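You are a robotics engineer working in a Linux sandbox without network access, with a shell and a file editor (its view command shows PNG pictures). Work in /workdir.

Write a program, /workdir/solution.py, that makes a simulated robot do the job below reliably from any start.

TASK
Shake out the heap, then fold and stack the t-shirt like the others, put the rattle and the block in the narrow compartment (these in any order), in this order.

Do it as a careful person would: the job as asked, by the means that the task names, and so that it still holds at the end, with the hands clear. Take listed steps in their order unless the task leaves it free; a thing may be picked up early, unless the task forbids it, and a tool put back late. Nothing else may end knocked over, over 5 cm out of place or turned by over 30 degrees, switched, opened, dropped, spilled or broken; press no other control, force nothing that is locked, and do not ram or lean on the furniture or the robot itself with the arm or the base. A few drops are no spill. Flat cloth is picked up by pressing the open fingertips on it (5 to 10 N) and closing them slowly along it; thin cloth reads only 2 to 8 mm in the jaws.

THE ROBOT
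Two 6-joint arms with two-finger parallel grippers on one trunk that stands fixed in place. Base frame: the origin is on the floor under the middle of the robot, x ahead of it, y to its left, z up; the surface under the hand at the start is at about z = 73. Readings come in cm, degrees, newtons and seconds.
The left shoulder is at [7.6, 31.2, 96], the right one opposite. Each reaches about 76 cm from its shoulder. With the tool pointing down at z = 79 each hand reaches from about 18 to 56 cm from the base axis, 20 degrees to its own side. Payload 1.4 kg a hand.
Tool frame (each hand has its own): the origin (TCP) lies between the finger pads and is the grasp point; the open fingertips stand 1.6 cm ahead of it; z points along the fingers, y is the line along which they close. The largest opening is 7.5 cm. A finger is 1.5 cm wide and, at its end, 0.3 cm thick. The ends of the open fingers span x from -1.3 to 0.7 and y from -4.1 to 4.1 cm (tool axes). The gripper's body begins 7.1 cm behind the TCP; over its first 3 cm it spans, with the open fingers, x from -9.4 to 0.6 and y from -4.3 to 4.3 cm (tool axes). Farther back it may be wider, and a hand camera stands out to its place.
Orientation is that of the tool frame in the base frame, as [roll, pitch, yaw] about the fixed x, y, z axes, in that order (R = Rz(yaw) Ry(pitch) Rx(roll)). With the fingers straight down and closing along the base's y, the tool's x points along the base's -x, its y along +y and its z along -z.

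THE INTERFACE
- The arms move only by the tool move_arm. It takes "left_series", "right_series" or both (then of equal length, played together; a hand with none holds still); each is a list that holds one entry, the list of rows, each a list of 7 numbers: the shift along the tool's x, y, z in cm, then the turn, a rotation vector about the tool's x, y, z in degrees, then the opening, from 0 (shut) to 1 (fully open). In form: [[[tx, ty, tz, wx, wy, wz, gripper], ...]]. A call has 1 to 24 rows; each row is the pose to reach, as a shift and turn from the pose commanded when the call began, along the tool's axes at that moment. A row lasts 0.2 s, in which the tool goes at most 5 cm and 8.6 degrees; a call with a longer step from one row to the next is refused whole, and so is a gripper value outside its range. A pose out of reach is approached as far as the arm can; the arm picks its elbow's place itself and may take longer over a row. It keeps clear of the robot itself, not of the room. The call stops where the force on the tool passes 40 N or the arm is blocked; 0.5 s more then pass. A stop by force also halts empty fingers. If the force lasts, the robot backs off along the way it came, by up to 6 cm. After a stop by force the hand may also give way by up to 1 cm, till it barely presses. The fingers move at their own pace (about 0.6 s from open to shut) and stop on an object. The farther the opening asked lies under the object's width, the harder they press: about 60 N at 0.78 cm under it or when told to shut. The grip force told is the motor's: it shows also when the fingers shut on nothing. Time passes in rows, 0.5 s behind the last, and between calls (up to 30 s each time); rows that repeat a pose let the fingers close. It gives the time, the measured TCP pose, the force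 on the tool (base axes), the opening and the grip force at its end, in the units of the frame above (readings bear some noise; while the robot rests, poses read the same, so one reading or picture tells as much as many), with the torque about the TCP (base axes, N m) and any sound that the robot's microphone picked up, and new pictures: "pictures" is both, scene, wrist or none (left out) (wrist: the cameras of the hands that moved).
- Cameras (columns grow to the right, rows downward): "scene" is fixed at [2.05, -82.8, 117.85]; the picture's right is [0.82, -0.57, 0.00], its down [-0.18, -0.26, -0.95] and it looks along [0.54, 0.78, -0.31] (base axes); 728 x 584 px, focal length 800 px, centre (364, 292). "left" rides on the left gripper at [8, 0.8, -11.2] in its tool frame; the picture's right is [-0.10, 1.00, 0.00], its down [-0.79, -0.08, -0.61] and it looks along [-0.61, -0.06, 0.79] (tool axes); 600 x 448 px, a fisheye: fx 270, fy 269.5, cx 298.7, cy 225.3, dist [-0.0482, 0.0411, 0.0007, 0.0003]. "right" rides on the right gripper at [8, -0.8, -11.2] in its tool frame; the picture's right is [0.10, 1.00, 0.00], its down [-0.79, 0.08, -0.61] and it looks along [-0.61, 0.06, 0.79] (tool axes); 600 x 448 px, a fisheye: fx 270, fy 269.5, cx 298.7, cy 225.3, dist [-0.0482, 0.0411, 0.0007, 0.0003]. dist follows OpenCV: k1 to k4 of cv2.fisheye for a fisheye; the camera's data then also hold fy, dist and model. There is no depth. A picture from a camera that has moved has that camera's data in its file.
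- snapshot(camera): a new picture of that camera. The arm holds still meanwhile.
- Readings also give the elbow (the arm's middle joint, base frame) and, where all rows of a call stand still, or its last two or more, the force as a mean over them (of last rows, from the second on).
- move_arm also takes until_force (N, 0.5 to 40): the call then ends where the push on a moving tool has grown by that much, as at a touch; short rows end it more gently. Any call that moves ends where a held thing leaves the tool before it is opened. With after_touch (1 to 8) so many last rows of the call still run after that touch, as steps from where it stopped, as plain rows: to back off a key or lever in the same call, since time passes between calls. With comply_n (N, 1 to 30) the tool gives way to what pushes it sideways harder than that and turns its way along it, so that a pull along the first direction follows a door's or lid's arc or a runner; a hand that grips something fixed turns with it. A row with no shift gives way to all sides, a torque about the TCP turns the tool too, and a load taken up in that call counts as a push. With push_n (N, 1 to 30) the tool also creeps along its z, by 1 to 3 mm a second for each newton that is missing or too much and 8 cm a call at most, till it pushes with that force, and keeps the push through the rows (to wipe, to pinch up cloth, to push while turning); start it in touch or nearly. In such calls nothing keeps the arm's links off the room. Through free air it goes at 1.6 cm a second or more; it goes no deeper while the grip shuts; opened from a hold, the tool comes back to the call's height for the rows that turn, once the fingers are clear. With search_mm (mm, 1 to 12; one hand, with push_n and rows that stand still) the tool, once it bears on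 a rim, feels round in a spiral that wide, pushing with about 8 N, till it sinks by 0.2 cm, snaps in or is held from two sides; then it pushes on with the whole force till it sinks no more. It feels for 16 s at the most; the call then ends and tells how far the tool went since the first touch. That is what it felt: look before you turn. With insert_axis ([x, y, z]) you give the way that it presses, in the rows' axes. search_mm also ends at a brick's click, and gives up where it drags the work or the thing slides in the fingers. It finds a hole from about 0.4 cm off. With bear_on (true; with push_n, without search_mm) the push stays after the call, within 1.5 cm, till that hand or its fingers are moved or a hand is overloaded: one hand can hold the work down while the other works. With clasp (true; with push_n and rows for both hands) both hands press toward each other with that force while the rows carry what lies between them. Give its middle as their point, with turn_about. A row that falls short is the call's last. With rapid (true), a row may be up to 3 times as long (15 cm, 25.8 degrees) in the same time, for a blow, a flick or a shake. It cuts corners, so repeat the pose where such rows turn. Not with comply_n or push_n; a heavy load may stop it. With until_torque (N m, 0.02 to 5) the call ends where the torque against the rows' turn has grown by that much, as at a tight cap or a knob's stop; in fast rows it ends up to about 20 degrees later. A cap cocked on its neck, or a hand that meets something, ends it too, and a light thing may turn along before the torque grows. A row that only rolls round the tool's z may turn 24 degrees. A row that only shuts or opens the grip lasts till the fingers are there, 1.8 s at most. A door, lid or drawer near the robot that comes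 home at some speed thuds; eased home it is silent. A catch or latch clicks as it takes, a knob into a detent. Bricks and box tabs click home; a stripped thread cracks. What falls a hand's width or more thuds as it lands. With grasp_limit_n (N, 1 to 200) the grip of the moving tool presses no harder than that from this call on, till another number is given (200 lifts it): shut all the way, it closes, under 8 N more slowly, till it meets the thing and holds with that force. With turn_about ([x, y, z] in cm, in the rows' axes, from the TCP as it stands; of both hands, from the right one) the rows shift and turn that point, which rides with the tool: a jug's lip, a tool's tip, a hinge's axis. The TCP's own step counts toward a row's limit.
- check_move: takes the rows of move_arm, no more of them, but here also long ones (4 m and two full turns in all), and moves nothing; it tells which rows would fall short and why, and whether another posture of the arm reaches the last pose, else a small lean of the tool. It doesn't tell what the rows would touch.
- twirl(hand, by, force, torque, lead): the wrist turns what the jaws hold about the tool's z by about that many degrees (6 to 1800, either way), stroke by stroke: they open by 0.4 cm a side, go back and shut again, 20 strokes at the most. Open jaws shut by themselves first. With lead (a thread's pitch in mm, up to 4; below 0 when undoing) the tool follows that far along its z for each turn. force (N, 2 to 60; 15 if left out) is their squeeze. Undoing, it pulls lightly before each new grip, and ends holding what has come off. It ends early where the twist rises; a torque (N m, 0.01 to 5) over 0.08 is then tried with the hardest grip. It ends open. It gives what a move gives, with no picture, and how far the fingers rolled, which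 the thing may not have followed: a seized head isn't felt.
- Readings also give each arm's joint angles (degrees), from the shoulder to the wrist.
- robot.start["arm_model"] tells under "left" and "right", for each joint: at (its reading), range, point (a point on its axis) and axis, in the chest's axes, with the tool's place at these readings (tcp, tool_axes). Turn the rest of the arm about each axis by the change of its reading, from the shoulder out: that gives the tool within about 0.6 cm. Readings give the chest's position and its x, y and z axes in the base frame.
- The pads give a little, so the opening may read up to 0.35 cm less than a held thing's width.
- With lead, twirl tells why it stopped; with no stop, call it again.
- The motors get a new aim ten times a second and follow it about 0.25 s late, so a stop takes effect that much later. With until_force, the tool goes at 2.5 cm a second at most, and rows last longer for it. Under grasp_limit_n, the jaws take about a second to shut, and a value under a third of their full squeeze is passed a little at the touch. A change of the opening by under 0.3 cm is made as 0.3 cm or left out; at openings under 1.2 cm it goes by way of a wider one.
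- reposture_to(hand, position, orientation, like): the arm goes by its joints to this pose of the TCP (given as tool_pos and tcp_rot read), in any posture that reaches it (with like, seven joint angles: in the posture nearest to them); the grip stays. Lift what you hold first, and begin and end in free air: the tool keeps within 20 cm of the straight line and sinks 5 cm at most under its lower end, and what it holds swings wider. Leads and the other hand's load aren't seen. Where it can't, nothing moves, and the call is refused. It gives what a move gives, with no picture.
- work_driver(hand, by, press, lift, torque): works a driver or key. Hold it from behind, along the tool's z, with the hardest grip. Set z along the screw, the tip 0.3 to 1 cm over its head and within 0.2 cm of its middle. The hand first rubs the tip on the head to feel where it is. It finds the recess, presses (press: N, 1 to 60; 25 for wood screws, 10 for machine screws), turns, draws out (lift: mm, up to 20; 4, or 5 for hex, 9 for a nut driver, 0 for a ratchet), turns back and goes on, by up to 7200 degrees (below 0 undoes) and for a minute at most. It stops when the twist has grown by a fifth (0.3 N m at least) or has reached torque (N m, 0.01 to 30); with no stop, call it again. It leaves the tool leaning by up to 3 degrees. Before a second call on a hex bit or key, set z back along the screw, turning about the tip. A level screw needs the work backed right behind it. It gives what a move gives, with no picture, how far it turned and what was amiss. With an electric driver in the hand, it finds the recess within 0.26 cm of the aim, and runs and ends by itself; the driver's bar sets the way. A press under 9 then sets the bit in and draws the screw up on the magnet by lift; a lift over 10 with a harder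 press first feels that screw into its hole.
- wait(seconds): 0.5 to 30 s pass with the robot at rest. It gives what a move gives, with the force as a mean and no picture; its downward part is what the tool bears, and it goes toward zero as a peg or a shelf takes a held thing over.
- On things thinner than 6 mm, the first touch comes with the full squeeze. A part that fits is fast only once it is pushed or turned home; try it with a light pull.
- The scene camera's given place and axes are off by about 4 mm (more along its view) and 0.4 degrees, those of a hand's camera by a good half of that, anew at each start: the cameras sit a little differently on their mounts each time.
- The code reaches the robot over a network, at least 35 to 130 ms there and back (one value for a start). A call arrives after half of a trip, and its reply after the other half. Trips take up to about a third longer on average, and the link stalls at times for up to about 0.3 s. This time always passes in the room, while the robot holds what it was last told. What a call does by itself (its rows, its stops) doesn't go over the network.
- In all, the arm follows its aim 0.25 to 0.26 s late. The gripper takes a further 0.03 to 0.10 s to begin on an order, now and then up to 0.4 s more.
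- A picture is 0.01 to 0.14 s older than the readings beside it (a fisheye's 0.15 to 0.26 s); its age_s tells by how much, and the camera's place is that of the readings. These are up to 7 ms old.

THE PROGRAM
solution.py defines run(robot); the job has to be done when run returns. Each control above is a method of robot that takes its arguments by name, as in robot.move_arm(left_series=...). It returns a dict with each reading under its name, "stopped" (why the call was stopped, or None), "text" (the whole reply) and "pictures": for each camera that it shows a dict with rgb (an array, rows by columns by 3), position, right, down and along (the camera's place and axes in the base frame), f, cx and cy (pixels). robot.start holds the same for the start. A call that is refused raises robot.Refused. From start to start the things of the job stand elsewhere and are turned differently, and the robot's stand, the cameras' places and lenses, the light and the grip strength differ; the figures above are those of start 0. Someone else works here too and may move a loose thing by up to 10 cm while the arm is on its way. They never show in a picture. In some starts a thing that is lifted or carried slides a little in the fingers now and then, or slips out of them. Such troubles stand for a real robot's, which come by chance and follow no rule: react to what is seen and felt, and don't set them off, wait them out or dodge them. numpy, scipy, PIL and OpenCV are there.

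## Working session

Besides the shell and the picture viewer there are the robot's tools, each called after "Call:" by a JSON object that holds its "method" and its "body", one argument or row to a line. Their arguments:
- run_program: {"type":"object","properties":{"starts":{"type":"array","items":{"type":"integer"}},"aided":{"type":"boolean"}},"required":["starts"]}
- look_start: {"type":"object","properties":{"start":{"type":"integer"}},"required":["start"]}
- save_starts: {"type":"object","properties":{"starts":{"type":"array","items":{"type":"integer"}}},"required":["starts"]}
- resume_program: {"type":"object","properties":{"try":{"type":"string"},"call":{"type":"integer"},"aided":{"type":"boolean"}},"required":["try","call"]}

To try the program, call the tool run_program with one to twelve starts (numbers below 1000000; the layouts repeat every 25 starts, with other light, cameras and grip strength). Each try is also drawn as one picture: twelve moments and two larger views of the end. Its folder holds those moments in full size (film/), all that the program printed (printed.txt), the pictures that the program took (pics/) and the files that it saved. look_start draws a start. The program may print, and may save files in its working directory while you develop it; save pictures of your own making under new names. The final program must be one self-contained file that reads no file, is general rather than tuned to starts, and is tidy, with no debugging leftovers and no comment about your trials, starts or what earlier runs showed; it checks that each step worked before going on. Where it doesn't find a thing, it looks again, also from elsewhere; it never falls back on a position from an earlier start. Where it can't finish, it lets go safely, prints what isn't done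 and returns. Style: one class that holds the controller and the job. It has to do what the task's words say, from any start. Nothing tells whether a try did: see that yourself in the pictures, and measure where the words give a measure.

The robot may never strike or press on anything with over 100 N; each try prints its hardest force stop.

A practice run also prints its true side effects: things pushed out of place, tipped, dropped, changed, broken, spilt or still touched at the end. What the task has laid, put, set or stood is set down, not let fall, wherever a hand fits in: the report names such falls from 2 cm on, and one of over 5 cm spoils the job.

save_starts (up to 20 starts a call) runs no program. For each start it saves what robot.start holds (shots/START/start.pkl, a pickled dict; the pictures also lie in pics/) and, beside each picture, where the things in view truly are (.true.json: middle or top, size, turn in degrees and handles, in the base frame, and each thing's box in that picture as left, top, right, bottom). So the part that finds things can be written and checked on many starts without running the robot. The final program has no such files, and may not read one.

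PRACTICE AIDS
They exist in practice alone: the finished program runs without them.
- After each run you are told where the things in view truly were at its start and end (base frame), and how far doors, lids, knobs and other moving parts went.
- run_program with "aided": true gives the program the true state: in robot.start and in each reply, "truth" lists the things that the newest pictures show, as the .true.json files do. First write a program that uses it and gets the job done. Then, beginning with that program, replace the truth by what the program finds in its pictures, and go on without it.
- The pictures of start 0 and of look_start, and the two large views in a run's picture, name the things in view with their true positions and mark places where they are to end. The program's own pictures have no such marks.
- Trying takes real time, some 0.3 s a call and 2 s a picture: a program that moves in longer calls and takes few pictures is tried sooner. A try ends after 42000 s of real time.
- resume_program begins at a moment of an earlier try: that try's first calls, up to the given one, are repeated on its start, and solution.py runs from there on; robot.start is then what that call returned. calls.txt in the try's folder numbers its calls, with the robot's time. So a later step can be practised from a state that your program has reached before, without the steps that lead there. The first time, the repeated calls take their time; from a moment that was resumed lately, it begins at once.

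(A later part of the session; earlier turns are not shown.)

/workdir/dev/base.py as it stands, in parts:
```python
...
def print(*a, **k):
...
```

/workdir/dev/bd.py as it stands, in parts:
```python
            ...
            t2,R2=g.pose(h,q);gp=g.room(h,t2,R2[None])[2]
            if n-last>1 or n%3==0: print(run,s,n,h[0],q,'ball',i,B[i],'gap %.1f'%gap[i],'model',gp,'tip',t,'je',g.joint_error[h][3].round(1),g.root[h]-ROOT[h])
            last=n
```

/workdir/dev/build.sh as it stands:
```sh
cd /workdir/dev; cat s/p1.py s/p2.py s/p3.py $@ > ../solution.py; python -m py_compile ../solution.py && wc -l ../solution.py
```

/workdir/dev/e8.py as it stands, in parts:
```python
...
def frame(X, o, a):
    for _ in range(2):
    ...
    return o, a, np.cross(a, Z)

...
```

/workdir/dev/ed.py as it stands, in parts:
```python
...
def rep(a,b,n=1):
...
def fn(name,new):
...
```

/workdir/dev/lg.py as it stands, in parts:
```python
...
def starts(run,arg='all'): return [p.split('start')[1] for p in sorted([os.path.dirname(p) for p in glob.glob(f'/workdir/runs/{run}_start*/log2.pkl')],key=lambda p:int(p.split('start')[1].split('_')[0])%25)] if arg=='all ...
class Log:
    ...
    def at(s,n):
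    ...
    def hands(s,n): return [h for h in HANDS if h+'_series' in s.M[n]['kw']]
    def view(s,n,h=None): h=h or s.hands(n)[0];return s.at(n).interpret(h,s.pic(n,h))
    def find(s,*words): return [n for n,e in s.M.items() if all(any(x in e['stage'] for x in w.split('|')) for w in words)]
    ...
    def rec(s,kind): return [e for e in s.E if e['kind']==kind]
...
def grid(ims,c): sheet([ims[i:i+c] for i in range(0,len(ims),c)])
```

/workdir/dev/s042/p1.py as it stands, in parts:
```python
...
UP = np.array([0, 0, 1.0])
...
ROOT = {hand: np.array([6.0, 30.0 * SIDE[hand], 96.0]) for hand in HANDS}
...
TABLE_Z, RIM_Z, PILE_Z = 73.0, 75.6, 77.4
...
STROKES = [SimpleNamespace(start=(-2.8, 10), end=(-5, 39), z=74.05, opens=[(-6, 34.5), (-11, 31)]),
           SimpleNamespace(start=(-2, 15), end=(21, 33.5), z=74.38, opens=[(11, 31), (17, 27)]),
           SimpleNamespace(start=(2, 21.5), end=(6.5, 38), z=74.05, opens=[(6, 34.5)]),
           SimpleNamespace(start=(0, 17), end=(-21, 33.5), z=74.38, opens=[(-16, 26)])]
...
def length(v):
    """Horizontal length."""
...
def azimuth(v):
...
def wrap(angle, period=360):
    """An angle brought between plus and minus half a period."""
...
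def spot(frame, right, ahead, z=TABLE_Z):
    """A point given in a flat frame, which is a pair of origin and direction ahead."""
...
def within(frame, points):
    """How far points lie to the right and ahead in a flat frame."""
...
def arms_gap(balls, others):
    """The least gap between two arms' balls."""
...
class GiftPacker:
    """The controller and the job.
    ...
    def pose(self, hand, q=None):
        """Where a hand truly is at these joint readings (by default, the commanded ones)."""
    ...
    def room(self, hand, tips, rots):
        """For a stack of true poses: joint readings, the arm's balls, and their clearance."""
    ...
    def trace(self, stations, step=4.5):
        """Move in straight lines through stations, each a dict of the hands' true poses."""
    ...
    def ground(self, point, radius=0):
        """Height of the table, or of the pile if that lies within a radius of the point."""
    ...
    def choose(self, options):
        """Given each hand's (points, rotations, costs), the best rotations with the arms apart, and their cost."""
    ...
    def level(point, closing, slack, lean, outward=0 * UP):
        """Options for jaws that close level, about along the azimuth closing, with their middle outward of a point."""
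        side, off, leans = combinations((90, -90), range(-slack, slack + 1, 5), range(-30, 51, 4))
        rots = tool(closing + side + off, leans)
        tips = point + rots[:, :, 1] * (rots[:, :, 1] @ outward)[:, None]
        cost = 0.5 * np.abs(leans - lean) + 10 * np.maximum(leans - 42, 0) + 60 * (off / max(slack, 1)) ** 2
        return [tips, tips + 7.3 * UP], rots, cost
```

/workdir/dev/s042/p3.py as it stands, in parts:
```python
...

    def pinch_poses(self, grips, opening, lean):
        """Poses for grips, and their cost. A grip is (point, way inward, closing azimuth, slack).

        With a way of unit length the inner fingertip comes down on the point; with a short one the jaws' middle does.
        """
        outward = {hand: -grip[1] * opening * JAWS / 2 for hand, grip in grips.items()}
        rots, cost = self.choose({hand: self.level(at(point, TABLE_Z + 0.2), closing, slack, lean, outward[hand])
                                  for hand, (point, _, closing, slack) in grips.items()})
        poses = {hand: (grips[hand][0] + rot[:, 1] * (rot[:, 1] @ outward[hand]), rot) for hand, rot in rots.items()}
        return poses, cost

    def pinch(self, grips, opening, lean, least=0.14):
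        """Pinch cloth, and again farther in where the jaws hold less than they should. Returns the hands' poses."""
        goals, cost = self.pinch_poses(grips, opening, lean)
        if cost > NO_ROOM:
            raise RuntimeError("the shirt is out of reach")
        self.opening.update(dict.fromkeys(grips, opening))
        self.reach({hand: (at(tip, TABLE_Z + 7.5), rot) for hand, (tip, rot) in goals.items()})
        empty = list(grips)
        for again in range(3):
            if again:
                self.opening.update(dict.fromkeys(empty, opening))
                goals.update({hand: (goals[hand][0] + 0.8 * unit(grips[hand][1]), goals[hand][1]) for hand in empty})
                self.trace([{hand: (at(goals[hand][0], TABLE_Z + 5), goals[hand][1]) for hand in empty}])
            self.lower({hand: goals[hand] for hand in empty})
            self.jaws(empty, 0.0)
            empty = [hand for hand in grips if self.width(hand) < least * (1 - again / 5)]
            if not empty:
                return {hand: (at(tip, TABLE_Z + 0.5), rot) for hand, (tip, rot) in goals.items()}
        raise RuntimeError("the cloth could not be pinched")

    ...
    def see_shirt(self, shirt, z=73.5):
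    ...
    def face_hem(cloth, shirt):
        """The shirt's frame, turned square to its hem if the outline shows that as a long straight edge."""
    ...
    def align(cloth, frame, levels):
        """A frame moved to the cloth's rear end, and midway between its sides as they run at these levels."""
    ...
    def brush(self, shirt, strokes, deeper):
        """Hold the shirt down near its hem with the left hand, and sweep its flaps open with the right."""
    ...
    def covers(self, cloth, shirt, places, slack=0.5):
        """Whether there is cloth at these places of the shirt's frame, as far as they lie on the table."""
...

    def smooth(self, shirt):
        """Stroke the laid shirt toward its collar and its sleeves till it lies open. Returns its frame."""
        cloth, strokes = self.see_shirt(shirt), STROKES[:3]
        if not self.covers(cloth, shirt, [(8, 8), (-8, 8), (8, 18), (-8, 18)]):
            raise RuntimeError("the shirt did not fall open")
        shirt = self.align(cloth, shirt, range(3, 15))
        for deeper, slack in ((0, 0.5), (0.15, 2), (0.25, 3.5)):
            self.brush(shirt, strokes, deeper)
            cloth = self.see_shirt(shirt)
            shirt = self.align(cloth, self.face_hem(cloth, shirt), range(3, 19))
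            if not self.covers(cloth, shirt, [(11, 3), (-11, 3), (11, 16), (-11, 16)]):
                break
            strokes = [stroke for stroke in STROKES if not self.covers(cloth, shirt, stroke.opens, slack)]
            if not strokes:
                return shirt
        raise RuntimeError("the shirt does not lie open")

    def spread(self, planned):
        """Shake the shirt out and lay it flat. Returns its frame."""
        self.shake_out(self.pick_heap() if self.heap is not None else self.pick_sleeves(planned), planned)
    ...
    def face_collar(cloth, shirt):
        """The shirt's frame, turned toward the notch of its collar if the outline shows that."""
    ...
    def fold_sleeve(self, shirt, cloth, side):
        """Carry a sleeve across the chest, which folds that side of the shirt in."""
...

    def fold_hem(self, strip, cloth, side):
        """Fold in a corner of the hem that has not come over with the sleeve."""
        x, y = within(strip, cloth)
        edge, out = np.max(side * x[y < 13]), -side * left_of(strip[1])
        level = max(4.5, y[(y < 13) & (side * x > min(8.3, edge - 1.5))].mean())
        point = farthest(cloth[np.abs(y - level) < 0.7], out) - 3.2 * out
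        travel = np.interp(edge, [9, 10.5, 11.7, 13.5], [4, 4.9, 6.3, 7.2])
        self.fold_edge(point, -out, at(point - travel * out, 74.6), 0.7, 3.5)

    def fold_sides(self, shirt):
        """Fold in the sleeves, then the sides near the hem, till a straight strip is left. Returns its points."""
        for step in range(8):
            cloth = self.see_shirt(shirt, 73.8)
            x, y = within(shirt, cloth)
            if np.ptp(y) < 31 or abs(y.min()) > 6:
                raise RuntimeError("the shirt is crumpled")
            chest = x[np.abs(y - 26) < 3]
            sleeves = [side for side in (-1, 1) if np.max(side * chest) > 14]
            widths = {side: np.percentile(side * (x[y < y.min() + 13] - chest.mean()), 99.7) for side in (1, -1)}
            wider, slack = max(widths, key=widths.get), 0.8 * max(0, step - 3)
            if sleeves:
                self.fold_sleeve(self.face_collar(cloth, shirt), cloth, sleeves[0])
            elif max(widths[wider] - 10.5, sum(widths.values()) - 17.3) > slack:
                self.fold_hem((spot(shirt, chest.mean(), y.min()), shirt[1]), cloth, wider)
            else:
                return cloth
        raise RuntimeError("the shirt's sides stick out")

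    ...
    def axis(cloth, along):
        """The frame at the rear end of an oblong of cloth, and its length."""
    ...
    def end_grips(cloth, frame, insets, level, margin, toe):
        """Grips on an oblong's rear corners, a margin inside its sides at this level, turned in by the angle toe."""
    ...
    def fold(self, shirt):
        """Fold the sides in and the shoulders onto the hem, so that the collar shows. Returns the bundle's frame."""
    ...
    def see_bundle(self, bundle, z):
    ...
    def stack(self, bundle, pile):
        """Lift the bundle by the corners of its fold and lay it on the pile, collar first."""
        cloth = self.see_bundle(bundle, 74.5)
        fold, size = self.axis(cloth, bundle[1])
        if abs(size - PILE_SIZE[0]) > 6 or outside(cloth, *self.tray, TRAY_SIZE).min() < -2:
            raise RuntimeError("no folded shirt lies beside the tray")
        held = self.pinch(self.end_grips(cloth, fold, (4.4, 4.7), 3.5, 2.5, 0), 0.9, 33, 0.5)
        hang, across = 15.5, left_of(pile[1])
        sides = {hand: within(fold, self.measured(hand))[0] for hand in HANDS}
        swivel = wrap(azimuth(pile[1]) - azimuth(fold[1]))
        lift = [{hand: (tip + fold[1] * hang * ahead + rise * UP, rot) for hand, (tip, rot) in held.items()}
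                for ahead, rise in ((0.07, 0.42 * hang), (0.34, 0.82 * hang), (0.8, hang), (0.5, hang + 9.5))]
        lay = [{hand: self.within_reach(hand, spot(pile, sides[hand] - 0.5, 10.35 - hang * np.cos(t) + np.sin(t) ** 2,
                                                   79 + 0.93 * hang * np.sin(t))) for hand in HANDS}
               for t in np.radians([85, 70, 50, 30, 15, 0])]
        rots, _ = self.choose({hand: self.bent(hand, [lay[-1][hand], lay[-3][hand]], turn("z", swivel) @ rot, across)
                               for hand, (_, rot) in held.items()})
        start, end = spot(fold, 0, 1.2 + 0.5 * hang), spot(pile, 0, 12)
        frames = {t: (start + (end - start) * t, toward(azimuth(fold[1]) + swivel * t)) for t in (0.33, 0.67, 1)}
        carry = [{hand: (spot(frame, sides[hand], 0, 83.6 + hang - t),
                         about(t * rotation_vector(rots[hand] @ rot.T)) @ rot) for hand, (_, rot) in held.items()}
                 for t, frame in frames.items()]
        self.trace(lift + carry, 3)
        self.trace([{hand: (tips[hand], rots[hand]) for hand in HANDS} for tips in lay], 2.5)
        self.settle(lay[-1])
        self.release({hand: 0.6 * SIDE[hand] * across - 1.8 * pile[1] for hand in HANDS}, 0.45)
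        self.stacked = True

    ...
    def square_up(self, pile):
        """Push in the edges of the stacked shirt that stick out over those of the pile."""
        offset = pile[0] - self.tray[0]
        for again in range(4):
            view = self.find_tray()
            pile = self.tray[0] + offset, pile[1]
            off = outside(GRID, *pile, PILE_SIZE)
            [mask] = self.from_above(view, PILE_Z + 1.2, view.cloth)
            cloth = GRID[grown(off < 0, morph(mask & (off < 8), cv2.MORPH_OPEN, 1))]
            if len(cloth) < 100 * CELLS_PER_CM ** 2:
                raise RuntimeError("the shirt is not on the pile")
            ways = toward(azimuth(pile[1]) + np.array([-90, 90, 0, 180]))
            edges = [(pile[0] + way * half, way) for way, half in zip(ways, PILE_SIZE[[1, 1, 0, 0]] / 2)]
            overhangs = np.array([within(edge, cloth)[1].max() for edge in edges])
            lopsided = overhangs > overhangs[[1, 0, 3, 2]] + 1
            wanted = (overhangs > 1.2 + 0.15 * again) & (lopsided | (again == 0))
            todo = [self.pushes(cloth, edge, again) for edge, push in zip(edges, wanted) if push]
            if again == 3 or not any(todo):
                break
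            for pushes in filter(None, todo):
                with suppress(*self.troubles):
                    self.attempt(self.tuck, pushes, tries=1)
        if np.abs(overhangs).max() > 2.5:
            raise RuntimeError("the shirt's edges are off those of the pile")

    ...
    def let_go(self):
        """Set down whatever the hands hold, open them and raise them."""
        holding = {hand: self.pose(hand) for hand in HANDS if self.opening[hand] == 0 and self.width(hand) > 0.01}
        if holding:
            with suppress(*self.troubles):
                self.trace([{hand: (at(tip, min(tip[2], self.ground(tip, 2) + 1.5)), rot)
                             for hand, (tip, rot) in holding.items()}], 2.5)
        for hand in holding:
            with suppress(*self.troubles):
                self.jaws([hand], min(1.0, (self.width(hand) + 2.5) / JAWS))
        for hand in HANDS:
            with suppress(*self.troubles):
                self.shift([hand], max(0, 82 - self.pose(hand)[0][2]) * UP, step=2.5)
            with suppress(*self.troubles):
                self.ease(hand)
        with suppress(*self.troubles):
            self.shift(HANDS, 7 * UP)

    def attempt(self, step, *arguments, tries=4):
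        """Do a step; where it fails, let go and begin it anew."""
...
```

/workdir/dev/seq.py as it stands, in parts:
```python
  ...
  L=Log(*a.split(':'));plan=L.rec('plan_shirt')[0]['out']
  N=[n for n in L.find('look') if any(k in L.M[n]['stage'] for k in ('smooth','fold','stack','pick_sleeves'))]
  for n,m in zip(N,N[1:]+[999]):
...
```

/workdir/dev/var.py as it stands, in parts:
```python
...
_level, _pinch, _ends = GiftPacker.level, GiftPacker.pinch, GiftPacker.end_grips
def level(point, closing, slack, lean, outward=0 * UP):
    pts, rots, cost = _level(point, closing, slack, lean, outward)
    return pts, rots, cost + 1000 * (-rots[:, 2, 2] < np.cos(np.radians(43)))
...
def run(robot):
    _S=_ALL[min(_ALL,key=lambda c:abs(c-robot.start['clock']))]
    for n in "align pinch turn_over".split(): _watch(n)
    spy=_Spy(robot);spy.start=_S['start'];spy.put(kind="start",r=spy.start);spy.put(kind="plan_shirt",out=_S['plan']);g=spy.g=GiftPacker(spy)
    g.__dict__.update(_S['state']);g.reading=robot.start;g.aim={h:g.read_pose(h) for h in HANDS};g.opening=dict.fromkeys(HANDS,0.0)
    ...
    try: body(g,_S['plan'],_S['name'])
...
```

View /tmp/v.png

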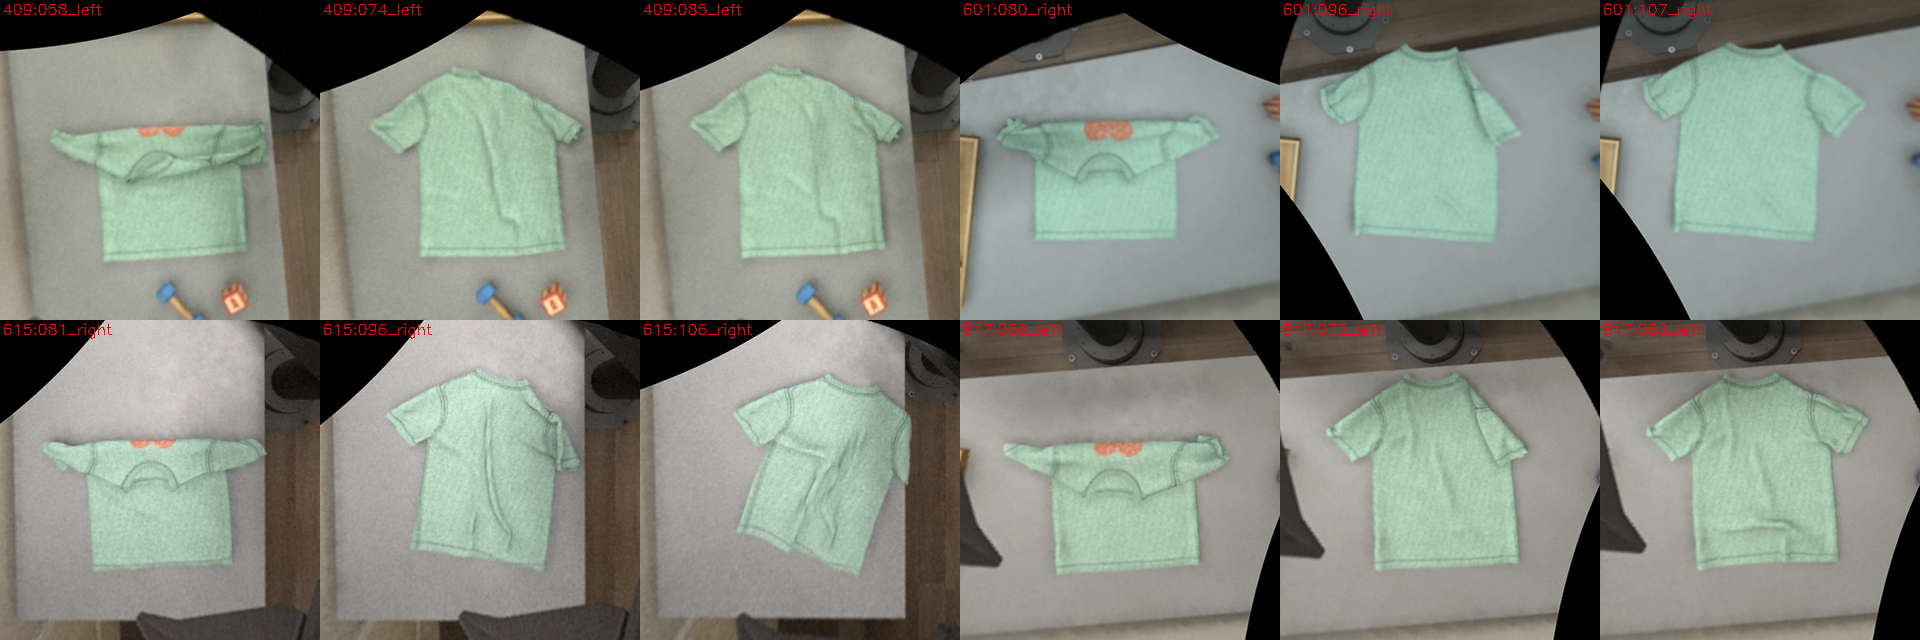

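```bash
cd /workdir/dev; cat > st3.py <<'E'
from lg import *
g=GiftPacker(SimpleNamespace(start=Log('034','160').E[0]['r'],Refused=KeyError))
rows=[];S=[]
for f in sorted(glob.glob('/tmp/cache/*.pkl')):
    C=pickle.load(open(f,'rb'));g.table=C['table'];plan=C['plan'];V=C['V']
    I=[i for i,v in enumerate(V) if np.ptp(within(plan,v['cloth'])[1])>33 and np.ptp(within(plan,v['cloth'])[0])<34]
    if not I: continue
    v=V[I[-1]];c=v['cloth'];top=g.align(c,(plan[0],-plan[1]),range(7,33));top=g.align(c,top,range(7,33));x,y=within(top,c)
    lv=np.arange(2,y.max()-1.5,1.);E=np.array([[np.max(s*x[abs(y-l)<.5]) for l in lv] for s in(1,-1)])
    up=lv<18
    S.append((np.ptp(x[y<18]),f[-11:-4],(E[:,up].max(1)),E[:,up].max(1)-np.median(E,1),E[:,~up].max(1),v['im']))
S.sort(key=lambda s:-s[0])
for s in S[:16]: print('%.1f'%s[0],*s[1:5])
print(np.array([s[0] for s in S]))
grid([s[5] for s in S[:12]],6)
E
python st3.py
```

```text
22.1 042_615 [ 9.9 12.2] [1.1 4. ] [8.8 8.6]
18.4 042_623 [9.4 9. ] [1.1 0.6] [8.4 8.4]
18.2 036_420 [9.  9.2] [0.6 0.7] [8.6 8.5]
18.2 042_619 [9.6 8.6] [2.  0.9] [7.6 7.7]
18.1 035_410 [9.2 8.9] [1.1 0.9] [8.1 8. ]
17.9 035_406 [8.3 9.6] [0.4 1.3] [ 8.3 10.2]
17.8 035_400 [9.  8.9] [1.4 1.3] [7.8 7.8]
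17.8 036_422 [8.8 9. ] [0.8 0.8] [8.7 8.4]
17.7 041_601 [8.8 8.9] [0.5 0.9] [8.4 8.1]
17.7 041_604 [8.4 9.3] [0.4 1.3] [8.1 8.4]
17.4 041_610 [8.7 8.7] [0.4 0.5] [8.4 8.4]
17.2 035_408 [8.4 8.7] [0.8 0.8] [7.7 8.1]
17.2 041_609 [8.8 8.3] [0.7 0.3] [8.3 8.5]
17.1 035_409 [8.6 8.5] [0.2 0.2] [8.5 8.4]
17.1 041_603 [8.3 8.8] [0.7 1.3] [8.1 7.6]
17.1 036_423 [8.5 8.6] [0.7 0.8] [8.  7.9]
[22.1 18.4 18.2 18.2 18.1 17.9 17.8 17.8 17.7 17.7 17.4 17.2 17.2 17.1 17.1 17.1 17.  17.  16.9 16.9 16.9 16.9 16.8 16.8 16.8 16.8 16.7 16.7 16.6 16.6 16.5 16.5 16.5 16.5 16.4 16.4 16.2 16.1 16.1 15.9 15.5 15.5 15.5
 15.5 15.4 15.4 15.3]
```

View /tmp/v.png

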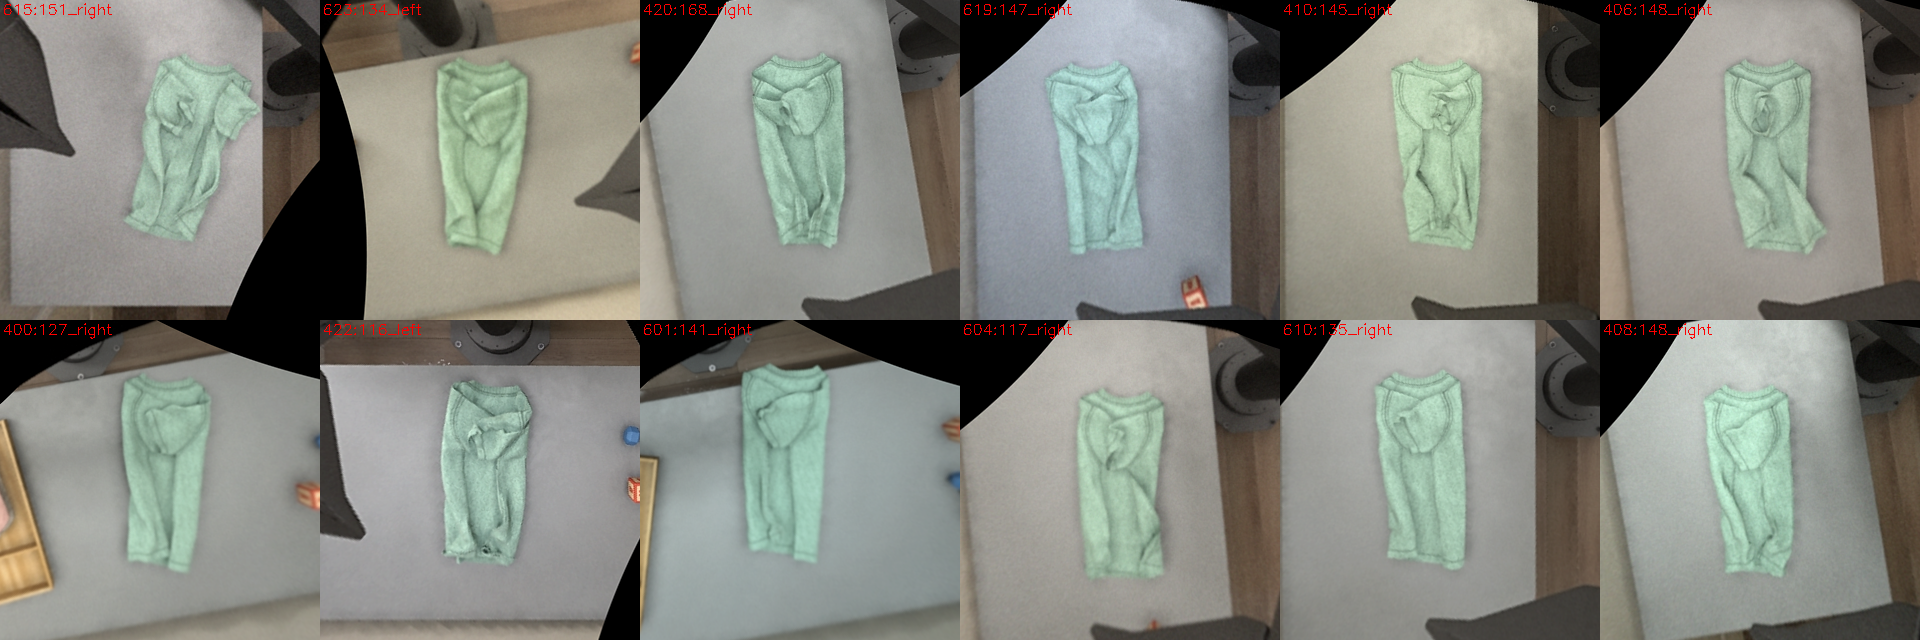

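```bash
cd /workdir/dev; cat > e19.py <<'E'
from ed import *
rep("10 * np.maximum(leans - 42, 0)","60 * np.maximum(leans - 42, 0)")
fn('smooth','''
    def smooth(self, shirt):
        """Stroke the laid shirt open, harder each time unless that drags it round. Returns its frame."""
        cloth, strokes, deeper = self.see_shirt(shirt), STROKES[:3], 0.0
        if not self.covers(cloth, shirt, [(8, 8), (-8, 8), (8, 18), (-8, 18)]):
            raise RuntimeError("the shirt did not fall open")
        shirt = self.align(cloth, shirt, range(3, 15))
        for slack in (0.5, 2, 3.5):
            self.brush(shirt, strokes, deeper)
            cloth, before = self.see_shirt(shirt), azimuth(shirt[1])
            shirt = self.align(cloth, self.face_hem(cloth, shirt), range(3, 19))
            if not self.covers(cloth, shirt, [(11, 3), (-11, 3), (11, 16), (-11, 16)]):
                break
            strokes = [stroke for stroke in STROKES if not self.covers(cloth, shirt, stroke.opens, slack)]
            if not strokes:
                return shirt
            deeper += 0.13 if abs(wrap(azimuth(shirt[1]) - before)) < 5 else -0.2
        raise RuntimeError("the shirt does not lie open")
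''')
rep('''            sleeves = [side for side in (-1, 1) if np.max(side * chest) > 14]
''','''            sleeves = [side for side in (-1, 1) if np.max(side * chest) > min(14, max(11.5, 20 - np.max(-side * chest)))]
''')
rep('''        if np.abs(overhangs).max() > 2.5:
            raise RuntimeError("the shirt's edges are off those of the pile")''','''        if np.abs([*overhangs, *overhangs.reshape(2, 2).sum(1)]).max() > 2.5:
            raise RuntimeError("the shirt's size or edges are off those of the pile")''')
rep('''        if holding:
            with suppress(*self.troubles):
                self.trace([{hand: (at(tip, min(tip[2], self.ground(tip, 2) + 1.5)), rot)
                             for hand, (tip, rot) in holding.items()}], 2.5)
''','''        down = {hand: (at(tip, self.ground(tip, 2) + 1.5), rot) for hand, (tip, rot) in holding.items()
                if tip[2] > self.ground(tip, 2) + 1.5}
        if down:
            with suppress(*self.troubles):
                self.trace([down], 2.5)
''')
E
python e19.py; cat > st4.py <<'E'
from lg import *
g=GiftPacker(SimpleNamespace(start=Log('034','160').E[0]['r'],Refused=KeyError))
W=[]
for f in sorted(glob.glob('/tmp/cache/*.pkl')):
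    C=pickle.load(open(f,'rb'));g.table=C['table'];plan=C['plan'];V=C['V']
    I=[i for i,v in enumerate(V) if np.ptp(within(plan,v['cloth'])[1])>33]
    O=[i for i in I if np.ptp(within(plan,V[i]['cloth'])[0])>36.5 ]
    if '615' in f: O=[i for i in I if V[i]['name'][:3]=='106']
    if not O: continue
    c=V[O[-1]]['cloth'];sh=g.align(c,g.face_hem(c,plan),range(3,19));t=[]
    for i in I:
        if i>O[-1]:
            x,y=within(sh,V[i]['cloth']);ch=x[abs(y-26)<3];t.append('%.1f/%.1f'%(ch.min(),ch.max()))
    print(f[-7:-4],*t,end=' | ')
for a in '039:534 039:519 034:160'.split():
    L=Log(*a.split(':'))
    for e in L.rec('pinch'):
        if e['stage'][-1] in('stack','fold'):
            g=L.at(e['n']);g.reading=L.M[e['n']]['r'];p,c=g.pinch_poses(*e['args'][:3]);print('\n',a,e['stage'][-1],round(c),[round(np.degrees(np.arccos(-r[2,2]))) for _,r in p.values()],end='')
print()
for run in '032 033 034 038'.split():
  for s in starts(run):
    L=Log(run,s)
    for n,e in L.M.items():
        if e['stage'][-2:]==['slide_tray','jaws'] and e['r']['right_grip_width']<2:
            l=np.degrees(np.arccos(-L.at(n).pose('right')[1][2,2]))
            if l>41: print(run,s,round(l),end='; ')
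E
python st4.py
```

```text
400 -9.0/22.5 -9.0/8.9 -9.0/8.7 | 401 -12.6/4.1 -12.8/4.0 | 402 -8.9/21.9 -8.2/7.1 | 403 -7.9/21.4 -7.3/7.2 -7.3/7.3 | 404 -9.4/20.0 -9.0/7.1 -9.2/7.3 -9.2/7.1 | 405 -11.5/5.1 -11.8/5.1 | 406 -9.5/21.5 -8.3/8.7 -8.4/8.6 | 407 -8.5/21.7 -7.8/7.7 -8.1/7.5 -8.1/7.7 | 408 -10.3/21.1 -9.9/6.7 -9.9/7.1 -10.2/6.7 | 409 -9.8/18.8 -9.5/7.6 | 410 -9.6/21.3 -9.0/8.3 -8.9/8.6 -9.1/8.6 | 411 -8.5/21.5 -7.7/7.3 -7.7/7.0 -8.0/7.3 | 412 -8.1/21.9 -6.9/7.9 -7.1/7.9 -7.1/7.9 | 413 -9.5/21.6 -8.9/7.8 -8.9/7.8 | 414 -8.4/22.4 -8.0/8.9 | 415 -9.4/20.9 -9.2/6.2 -9.2/6.5 -9.4/6.3 | 416 -9.2/22.4 -8.3/7.0 -8.3/7.2 -8.6/7.1 | 417 -9.1/20.8 -8.8/7.7 -8.9/7.8 -8.5/8.2 | 418 -8.5/22.0 -8.0/7.5 | 419 -9.1/21.2 -8.0/7.9 -8.0/8.3 | 420 -10.1/21.8 -9.2/8.4 -9.4/8.5 -9.4/8.8 | 421 -13.8/3.3 -13.9/3.3 | 422 -10.4/20.1 -10.0/6.7 -10.2/6.8 -10.6/6.5 | 423 -10.6/21.9 -9.8/7.2 -9.9/7.1 | 600 -8.0/22.3 -7.5/8.5 -7.7/8.2 | 601 -15.4/2.9 -15.7/2.9 | 602 -8.1/21.6 -7.6/7.4 -7.9/7.4 | 603 -9.0/22.1 -8.3/8.5 -8.3/8.5 | 604 -9.8/20.7 -8.6/8.3 -8.7/8.5 -8.9/8.4 | 605 -8.4/21.6 -7.6/8.6 -7.7/8.7 -7.6/8.7 | 606 -9.2/21.3 -7.8/8.7 -8.0/8.7 -8.0/8.5 | 607 -8.9/22.1 -8.6/7.6 -8.6/7.6 -8.6/7.9 | 608 | 609 -10.3/21.0 -10.0/6.5 -10.0/6.8 | 610 -10.3/21.0 -10.1/7.1 -10.5/6.9 | 611 -8.6/22.2 -8.1/7.9 -8.2/7.9 -8.3/7.9 | 612 -7.1/22.4 -6.5/9.2 -6.9/8.9 | 613 -9.3/21.7 -8.5/7.9 -8.5/8.1 | 614 -14.1/2.6 -14.1/3.4 -14.1/3.1 | 615 -20.2/16.3 -8.7/16.3 -8.6/12.3 -8.8/12.3 -9.2/12.3 | 616 -11.8/3.7 -11.8/4.2 -11.8/4.2 | 617 -8.4/21.7 -7.9/8.1 -8.1/8.1 | 618 -9.3/21.7 -8.3/7.2 -8.6/7.5 -8.8/7.2 | 619 -10.9/21.0 -10.8/6.5 -10.9/6.8 -10.6/6.8 | 620 -9.8/21.8 -8.7/8.0 -8.6/7.9 | 621 -8.8/21.7 -8.3/7.7 -8.5/7.5 | 622 -9.4/21.4 -8.6/6.6 -8.6/6.6 | 623 -9.6/20.0 -9.0/9.0 -9.0/9.1 -9.2/9.0 | 
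 039:534 fold 25 [42, 30]
 039:534 stack 257 [38, 30]
 039:519 fold 18 [42, 30]
 039:519 stack 116 [42, 42]
 034:160 fold 495 [50, 26]
 034:160 stack 90 [42, 26]
```

```bash
cd /workdir/dev; cat > e20.py <<'E'
from ed import *
rep('''            sleeves = [side for side in (-1, 1) if np.max(side * chest) > min(14, max(11.5, 20 - np.max(-side * chest)))]
''','''            sleeves = [side for side in (-1, 1) if np.max(side * chest) > 14]
''')
rep('''            if sleeves:
                self.fold_sleeve(self.face_collar(cloth, shirt), cloth, sleeves[0])
''','''            if sleeves:
                self.fold_sleeve(self.face_collar(cloth, shirt), cloth, sleeves[0])
            elif np.ptp(chest) > 20 + slack:
                self.fold_sleeve(shirt, cloth, np.sign(chest.min() + chest.max()))
''')
E
python e20.py; cat > st5.py <<'E'
from lg import *
for a in '039:534 039:519 043:619 034:160 033:158 032:129 032:135 034:170 033:145 033:169 034:165'.split():
    L=Log(*a.split(':'))
    n=[n for n,e in L.M.items() if e['stage'][-3:]==['stack','pinch','lower']][0]
    k=max(m for m in L.find('look') if m<n);v=L.view(k);g=L.at(k);g.view_of=lambda *a:v;plan=L.rec('plan_shirt')[0]['out']
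    b=spot(plan,0,9.5),-plan[1];cloth=g.see_bundle(b,74.5);fold,size=g.axis(cloth,b[1])
    for margin in (2.5,2.0):
      grips=g.end_grips(cloth,fold,(4.4,4.7),3.5,margin,0);p,c=g.pinch_poses(grips,.9,33)
      t='';B=[]
      for h,(tip,rot) in p.items():
        R=[g.room(h,at(tip,z),rot[None]) for z in(73.2,80.5)];B.append([r[1][0] for r in R])
        t+=f" {h[0]}: d{length(tip-ROOT[h]):.1f} lean{np.degrees(np.arccos(-rot[2,2])):.0f} off{wrap(azimuth(rot[:,1])-azimuth(fold[1]),180):.0f} room{min(r[2][0] for r in R):.1f}"
      print(a,margin,round(c),t,'gap %.1f'%min(arms_gap(a,b) for a,b in zip(*B)),'apart %.1f'%length(p['left'][0]-p['right'][0]),'az %.0f'%azimuth(fold[1]))
E
python st5.py
```

```text
039:534 2.5 273  l: d55.3 lean38 off-30 room3.3 r: d60.2 lean30 off30 room5.4 gap 1.8 apart 13.9 az 40
039:534 2.0 206  l: d54.8 lean42 off-25 room2.3 r: d60.6 lean30 off30 room5.4 gap 2.4 apart 14.8 az 40
039:519 2.5 99  l: d61.0 lean42 off-5 room2.3 r: d54.8 lean42 off-30 room0.9 gap 3.6 apart 8.7 az 28
039:519 2.0 79  l: d60.8 lean42 off0 room2.3 r: d55.0 lean42 off-30 room1.2 gap 4.5 apart 9.4 az 28
043:619 2.5 153  l: d60.6 lean42 off-25 room2.3 r: d54.3 lean26 off30 room6.2 gap 3.1 apart 14.7 az 43
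043:619 2.0 102  l: d61.1 lean42 off-5 room2.3 r: d52.8 lean2 off-10 room7.3 gap 2.7 apart 12.6 az 43
034:160 2.5 105  l: d61.0 lean42 off-20 room2.3 r: d52.6 lean30 off30 room5.4 gap 3.8 apart 14.1 az 51
034:160 2.0 98  l: d61.3 lean42 off-5 room2.3 r: d50.9 lean10 off-20 room7.6 gap 3.0 apart 11.8 az 51
033:158 2.5 87  l: d62.5 lean42 off-10 room2.3 r: d53.5 lean2 off-10 room7.0 gap 3.1 apart 12.6 az 37
033:158 2.0 53  l: d62.3 lean42 off-5 room2.3 r: d54.0 lean2 off0 room7.0 gap 3.6 apart 13.8 az 37
032:129 2.5 53  l: d60.4 lean42 off-5 room2.3 r: d50.7 lean10 off-10 room7.6 gap 3.6 apart 12.3 az 39
032:129 2.0 41  l: d59.9 lean42 off-5 room2.3 r: d51.1 lean2 off-5 room7.6 gap 4.0 apart 13.6 az 39
032:135 2.5 58  l: d60.0 lean42 off-5 room2.3 r: d49.5 lean22 off-20 room4.8 gap 3.8 apart 11.5 az 40
032:135 2.0 35  l: d59.8 lean38 off0 room3.3 r: d49.7 lean22 off-15 room5.6 gap 4.4 apart 12.4 az 40
034:170 2.5 24  l: d57.7 lean34 off0 room4.4 r: d51.3 lean10 off-0 room7.6 gap 4.6 apart 14.9 az 30
034:170 2.0 26  l: d57.2 lean34 off0 room4.4 r: d51.5 lean10 off-5 room7.4 gap 4.9 apart 15.6 az 30
033:145 2.5 49  l: d59.8 lean42 off-5 room2.3 r: d53.0 lean2 off-5 room7.0 gap 3.7 apart 13.7 az 45
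033:145 2.0 37  l: d59.3 lean42 off-5 room2.3 r: d53.3 lean2 off-5 room7.0 gap 4.6 apart 14.7 az 45
033:169 2.5 70  l: d58.4 lean42 off-10 room2.3 r: d50.8 lean6 off-10 room8.1 gap 3.4 apart 12.4 az 47
033:169 2.0 80  l: d58.2 lean42 off-5 room2.3 r: d51.2 lean10 off-20 room7.6 gap 3.4 apart 12.6 az 47
034:165 2.5 64  l: d56.9 lean42 off-5 room2.3 r: d49.9 lean26 off-25 room4.6 gap 4.3 apart 10.9 az 53
034:165 2.0 55  l: d56.4 lean42 off-5 room2.3 r: d50.2 lean18 off-20 room6.5 gap 4.2 apart 12.1 az 53
```

```bash
cd /workdir/dev; cat > e21.py <<'E'
from ed import *
rep("60 * np.maximum(leans - 42, 0)","10 * np.maximum(leans - 42, 0)")
rep("def level(point, closing, slack, lean, outward=0 * UP):","def level(point, closing, slack, lean, outward=0 * UP, most_lean=50):")
rep("range(-slack, slack + 1, 5), range(-30, 51, 4))","range(-slack, slack + 1, 5), range(-30, most_lean + 1, 4))")
rep("def pinch_poses(self, grips, opening, lean):","def pinch_poses(self, grips, opening, lean, most_lean=50):")
rep('''        rots, cost = self.choose({hand: self.level(at(point, TABLE_Z + 0.2), closing, slack, lean, outward[hand])
                                  for hand, (point, _, closing, slack) in grips.items()})
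''','''        options = {hand: self.level(at(point, TABLE_Z + 0.2), closing, slack, lean, outward[hand], most_lean)
                   for hand, (point, _, closing, slack) in grips.items()}
        rots, cost = self.choose(options)
''')
rep("def pinch(self, grips, opening, lean, least=0.14):","def pinch(self, grips, opening, lean, least=0.14, most_lean=50):")
rep("goals, cost = self.pinch_poses(grips, opening, lean)","goals, cost = self.pinch_poses(grips, opening, lean, most_lean)")
rep("3.5, 2.5, 0), 0.9, 33, 0.5)","3.5, 2.5, 0), 0.9, 33, least=0.5, most_lean=42)")
E
python e21.py; diff -r s042 s | grep '^>' | awk 'length>122'; cat > b1.py <<'E'
def body(g, plan, name):
    shirt = SH
    bundle = g.attempt(g.fold, shirt, tries=3)
    g.see_bundle(bundle, 74.5)
E
python - <<'E'
from lg import *
g=GiftPacker(SimpleNamespace(start=Log('034','160').E[0]['r'],Refused=KeyError))
C=pickle.load(open('/tmp/cache/042_615.pkl','rb'));g.table=C['table'];it=iter(C['V'][1:]);g.see_shirt=lambda *a:next(it)['cloth'];g.brush=lambda *a:print(a[2])
sh=g.smooth(C['plan']);open('b1.py','a').write('SH=(np.array(%r),np.array(%r))\n'%(sh[0].tolist(),sh[1].tolist()))
E
python mkres2.py b1.py 042:615:102:130 >/dev/null; bash build.sh wrap.py var.py
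```

```text
0.0
-0.2
1789 ../solution.py
```

Call:
{"method": "resume_program", "body": {
  "try": "042_start615",
  "call": 102
}}

```text
start 615: the program ran to its end; ended at 345 s after 50 calls; force stops 0; side effects: none; picture: runs/048_start615/film.png
truly, at the start (base frame, cm): green baby t-shirt middle [34.4, -34.4, 75.3], its own corners (two of the hem, then the upper outer ends) [[25.5, -32.8, 73.2], [29.6, -40.9, 74.5], [36.1, -44.7, 74.1], [35.2, -23.7, 73.1]], the middle of its top edge [43.0, -41.7, 74.5], 24% lying open; rattle middle [63.1, -6.2, 74.6], turned -94.0 degrees; narrow compartment top [21.4, -71.4, 73.6], turned -111.0 degrees; block middle [51.4, 4.5, 74.9], turned -53.0 degrees; wooden gift tray middle [9.4, -66.7, 74.3], turned -111.0 degrees; folded baby t-shirt middle [4.7, -65.3, 76.6], turned -110.0 degrees; folded baby t-shirt middle [5.5, -64.7, 74.6], turned -113.0 degrees
truly, at the end (base frame, cm): green baby t-shirt middle [52.1, -14.2, 74.6], its own corners (two of the hem, then the upper outer ends) [[51.1, 1.5, 73.2], [55.9, -11.2, 75.2], [54.2, -15.6, 73.8], [53.4, -0.8, 75.2]], the middle of its top edge [55.2, -20.9, 76.7], 31% lying open; rattle middle [7.7, -89.6, 74.6], turned 140.0 degrees; narrow compartment top [21.4, -71.4, 73.6], turned -111.0 degrees; block middle [-16.2, -63.6, 74.9], turned 150.0 degrees; light switch rocker middle [85.2, -25.8, 114.3], turned to -7.0 degrees (shut -7.0, open 7.0)
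truly, parts that move: light switch rocker turns from -7 (shut) to 7 (open) degrees: -7 at the start, -7 to -7 on the way, -7 at the end
```

```bash
cd /workdir/dev; cp final_042.py ../solution.py; python seq.py 048:615
```

```text
(no output)
```

```bash
cd /workdir/dev; md5sum ../solution.py final_042.py; python seq.py 048:615; python - <<'E'
from lg import *
L=Log('048','615')
for n,e in L.M.items():
    if e['stage'][-1] in('look','jaws') and 'shake_off' not in e['stage'] and 'release' not in e['stage']: print(n,e['stage'],[round(e['r'][h+'_grip_width'],2) for h in L.hands(n)])
E
```

```text
1f07a66bb43f98d9a8082bc8f20c1285  ../solution.py
1f07a66bb43f98d9a8082bc8f20c1285  final_042.py
2 ['fold', 'fold_sides', 'see_shirt', 'see_cloth', 'view_of', 'look'] [0.0]
5 ['fold', 'fold_sides', 'fold_sleeve', 'fold_edge', 'pinch', 'jaws'] [0.22]
11 ['fold', 'fold_sides', 'see_shirt', 'see_cloth', 'view_of', 'look'] [0.0]
14 ['fold', 'fold_sides', 'fold_sleeve', 'fold_edge', 'pinch', 'jaws'] [0.33]
20 ['fold', 'fold_sides', 'see_shirt', 'see_cloth', 'view_of', 'look'] [0.0]
23 ['fold', 'fold_sides', 'fold_hem', 'fold_edge', 'pinch', 'jaws'] [0.22]
29 ['fold', 'fold_sides', 'see_shirt', 'see_cloth', 'view_of', 'look'] [0.0]
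32 ['fold', 'fold_sides', 'fold_hem', 'fold_edge', 'pinch', 'jaws'] [0.31]
38 ['fold', 'fold_sides', 'see_shirt', 'see_cloth', 'view_of', 'look'] [0.0]
42 ['fold', 'pinch', 'jaws'] [0.31, 0.33]
48 ['see_bundle', 'see_cloth', 'view_of', 'look'] [0.0]
```

View /tmp/v.png

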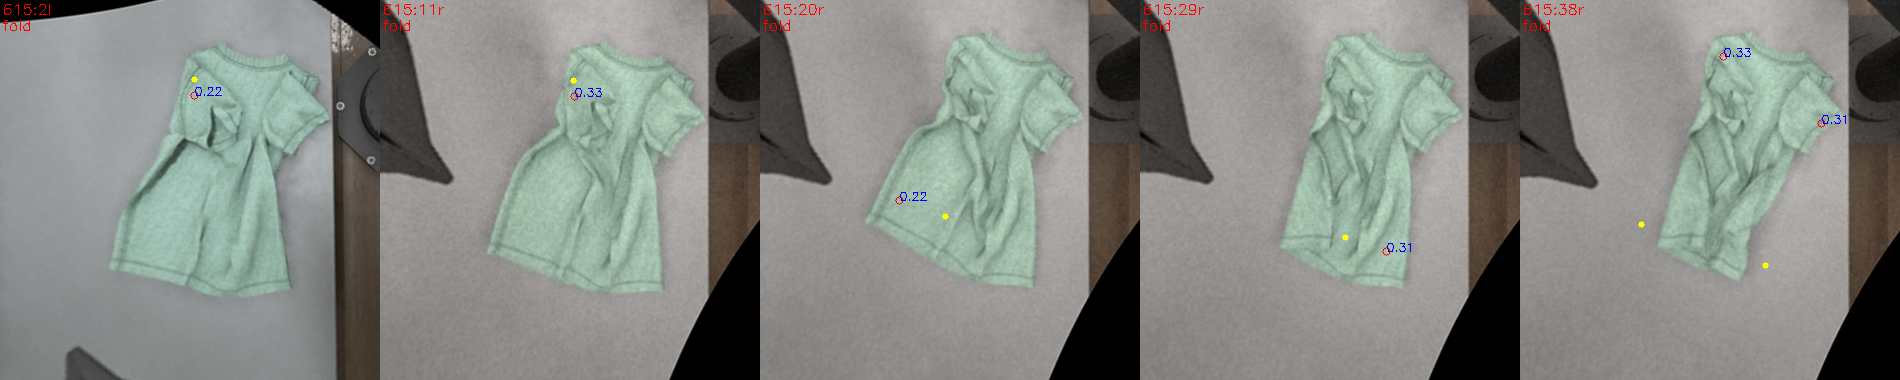

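```bash
cd /workdir/dev; cat > e22.py <<'E'
from ed import *
rep('''                self.fold_sleeve(shirt, cloth, np.sign(chest.min() + chest.max()))
''','''                self.refold_sleeve(shirt, cloth)
''')
rep('''    def fold_hem(self, strip, cloth, side):''','''    def refold_sleeve(self, shirt, cloth):
        """Fold in a sleeve that has fallen back, on the side where the chest juts out over the waist."""
        x, y = within(shirt, cloth)
        chest, waist = x[np.abs(y - 26) < 3], x[np.abs(y - 17) < 1]
        side = np.sign(chest.min() + chest.max() - waist.min() - waist.max())
        self.fold_sleeve((spot(shirt, side * (7 + np.min(side * chest)), 0), shirt[1]), cloth, side)

    def fold_hem(self, strip, cloth, side):''')
E
python e22.py; python - <<'E'
from lg import *
exec(open('b1.py').read())
L=Log('048','615')
for n in (2,11):
    v=L.view(n);g=L.at(n);g.view_of=lambda *a:v;c=g.see_shirt(SH,73.8);x,y=within(SH,c);ch,w=x[abs(y-26)<3],x[abs(y-17)<1];print(ch.min(),ch.max(),w.min(),w.max())
    g.fold_edge=lambda p,i,t,o,h:print('pinch',np.array(within(SH,p)),'to',np.array(within(SH,t)),h);g.refold_sleeve(SH,c)
E
bash build.sh wrap.py var.py
```

```text
-10.823790279463326 10.30805418372924 -10.542487990023204 8.703716258268756
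pinch [ 7.3 27.6] to [ 2.7 30.4] 2.184077379462276
-10.490062160421516 10.082825874533201 -12.653356514119851 8.595216448422983
pinch [ 7.  27.6] to [ 3.6 30.4] 1.775554463940743
1796 ../solution.py
```

```bash
cd /workdir/dev; cat > e23.py <<'E'
from ed import *
fn('refold_sleeve','''
    def refold_sleeve(self, shirt, cloth):
        """Fold in a sleeve that has fallen back, on the side where the chest juts out most over the waist."""
        x, y = within(shirt, cloth)
        chest, waist = x[np.abs(y - 26) < 3], [x[np.abs(y - level) < 0.5] for level in range(15, 23)]
        side = max((-1, 1), key=lambda side: np.max(side * chest) - min(np.max(side * row) for row in waist))
        self.fold_sleeve((spot(shirt, side * (7 + np.min(side * chest)), 0), shirt[1]), cloth, side)
''')
E
python e23.py; python - <<'E'
from lg import *
exec(open('b1.py').read())
L=Log('048','615')
for n in (2,11):
    v=L.view(n);g=L.at(n);g.view_of=lambda *a:v;c=g.see_shirt(SH,73.8);x,y=within(SH,c);ch=x[abs(y-26)<3]
    print([round(np.max(s*ch)-min(np.max(s*x[abs(y-l)<.5]) for l in range(15,23)),1) for s in(-1,1)])
E
bash build.sh wrap.py var.py
```

```text
[0.9, 3.5]
[0.7, 3.6]
1796 ../solution.py
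```

Call:
{"method": "resume_program", "body": {
  "try": "042_start615",
  "call": 102
}}

```text
start 615: the program ran to its end; ended at 315 s after 40 calls; force stops 0; side effects: none; picture: runs/049_start615/film.png
truly, at the start (base frame, cm): green baby t-shirt middle [34.4, -34.4, 75.3], its own corners (two of the hem, then the upper outer ends) [[25.5, -32.8, 73.2], [29.6, -40.9, 74.5], [36.1, -44.7, 74.1], [35.2, -23.7, 73.1]], the middle of its top edge [43.0, -41.7, 74.5], 24% lying open; rattle middle [63.1, -6.2, 74.6], turned -94.0 degrees; narrow compartment top [21.4, -71.4, 73.6], turned -111.0 degrees; block middle [51.4, 4.5, 74.9], turned -53.0 degrees; wooden gift tray middle [9.4, -66.7, 74.3], turned -111.0 degrees; folded baby t-shirt middle [4.7, -65.3, 76.6], turned -110.0 degrees; folded baby t-shirt middle [5.5, -64.7, 74.6], turned -113.0 degrees
truly, at the end (base frame, cm): green baby t-shirt middle [54.8, -7.9, 74.5], its own corners (two of the hem, then the upper outer ends) [[54.1, -5.7, 74.6], [61.2, -10.2, 74.1], [57.9, -4.8, 74.3], [60.1, 1.8, 73.1]], the middle of its top edge [63.7, -1.8, 73.5], 31% lying open; rattle middle [7.7, -89.6, 74.6], turned 140.0 degrees; narrow compartment top [21.4, -71.4, 73.6], turned -111.0 degrees; block middle [-16.2, -63.6, 74.9], turned 150.0 degrees; light switch rocker middle [85.2, -25.8, 114.3], turned to -7.0 degrees (shut -7.0, open 7.0)
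truly, parts that move: light switch rocker turns from -7 (shut) to 7 (open) degrees: -7 at the start, -7 to -7 on the way, -7 at the end
```

```bash
cd /workdir/dev; cp final_042.py ../solution.py; sed -i "s/('smooth','fold','stack','pick_sleeves')/('smooth','fold','stack','pick_sleeves','see_bundle')/" seq.py; python seq.py 049:615
```

```text
(no output)
```

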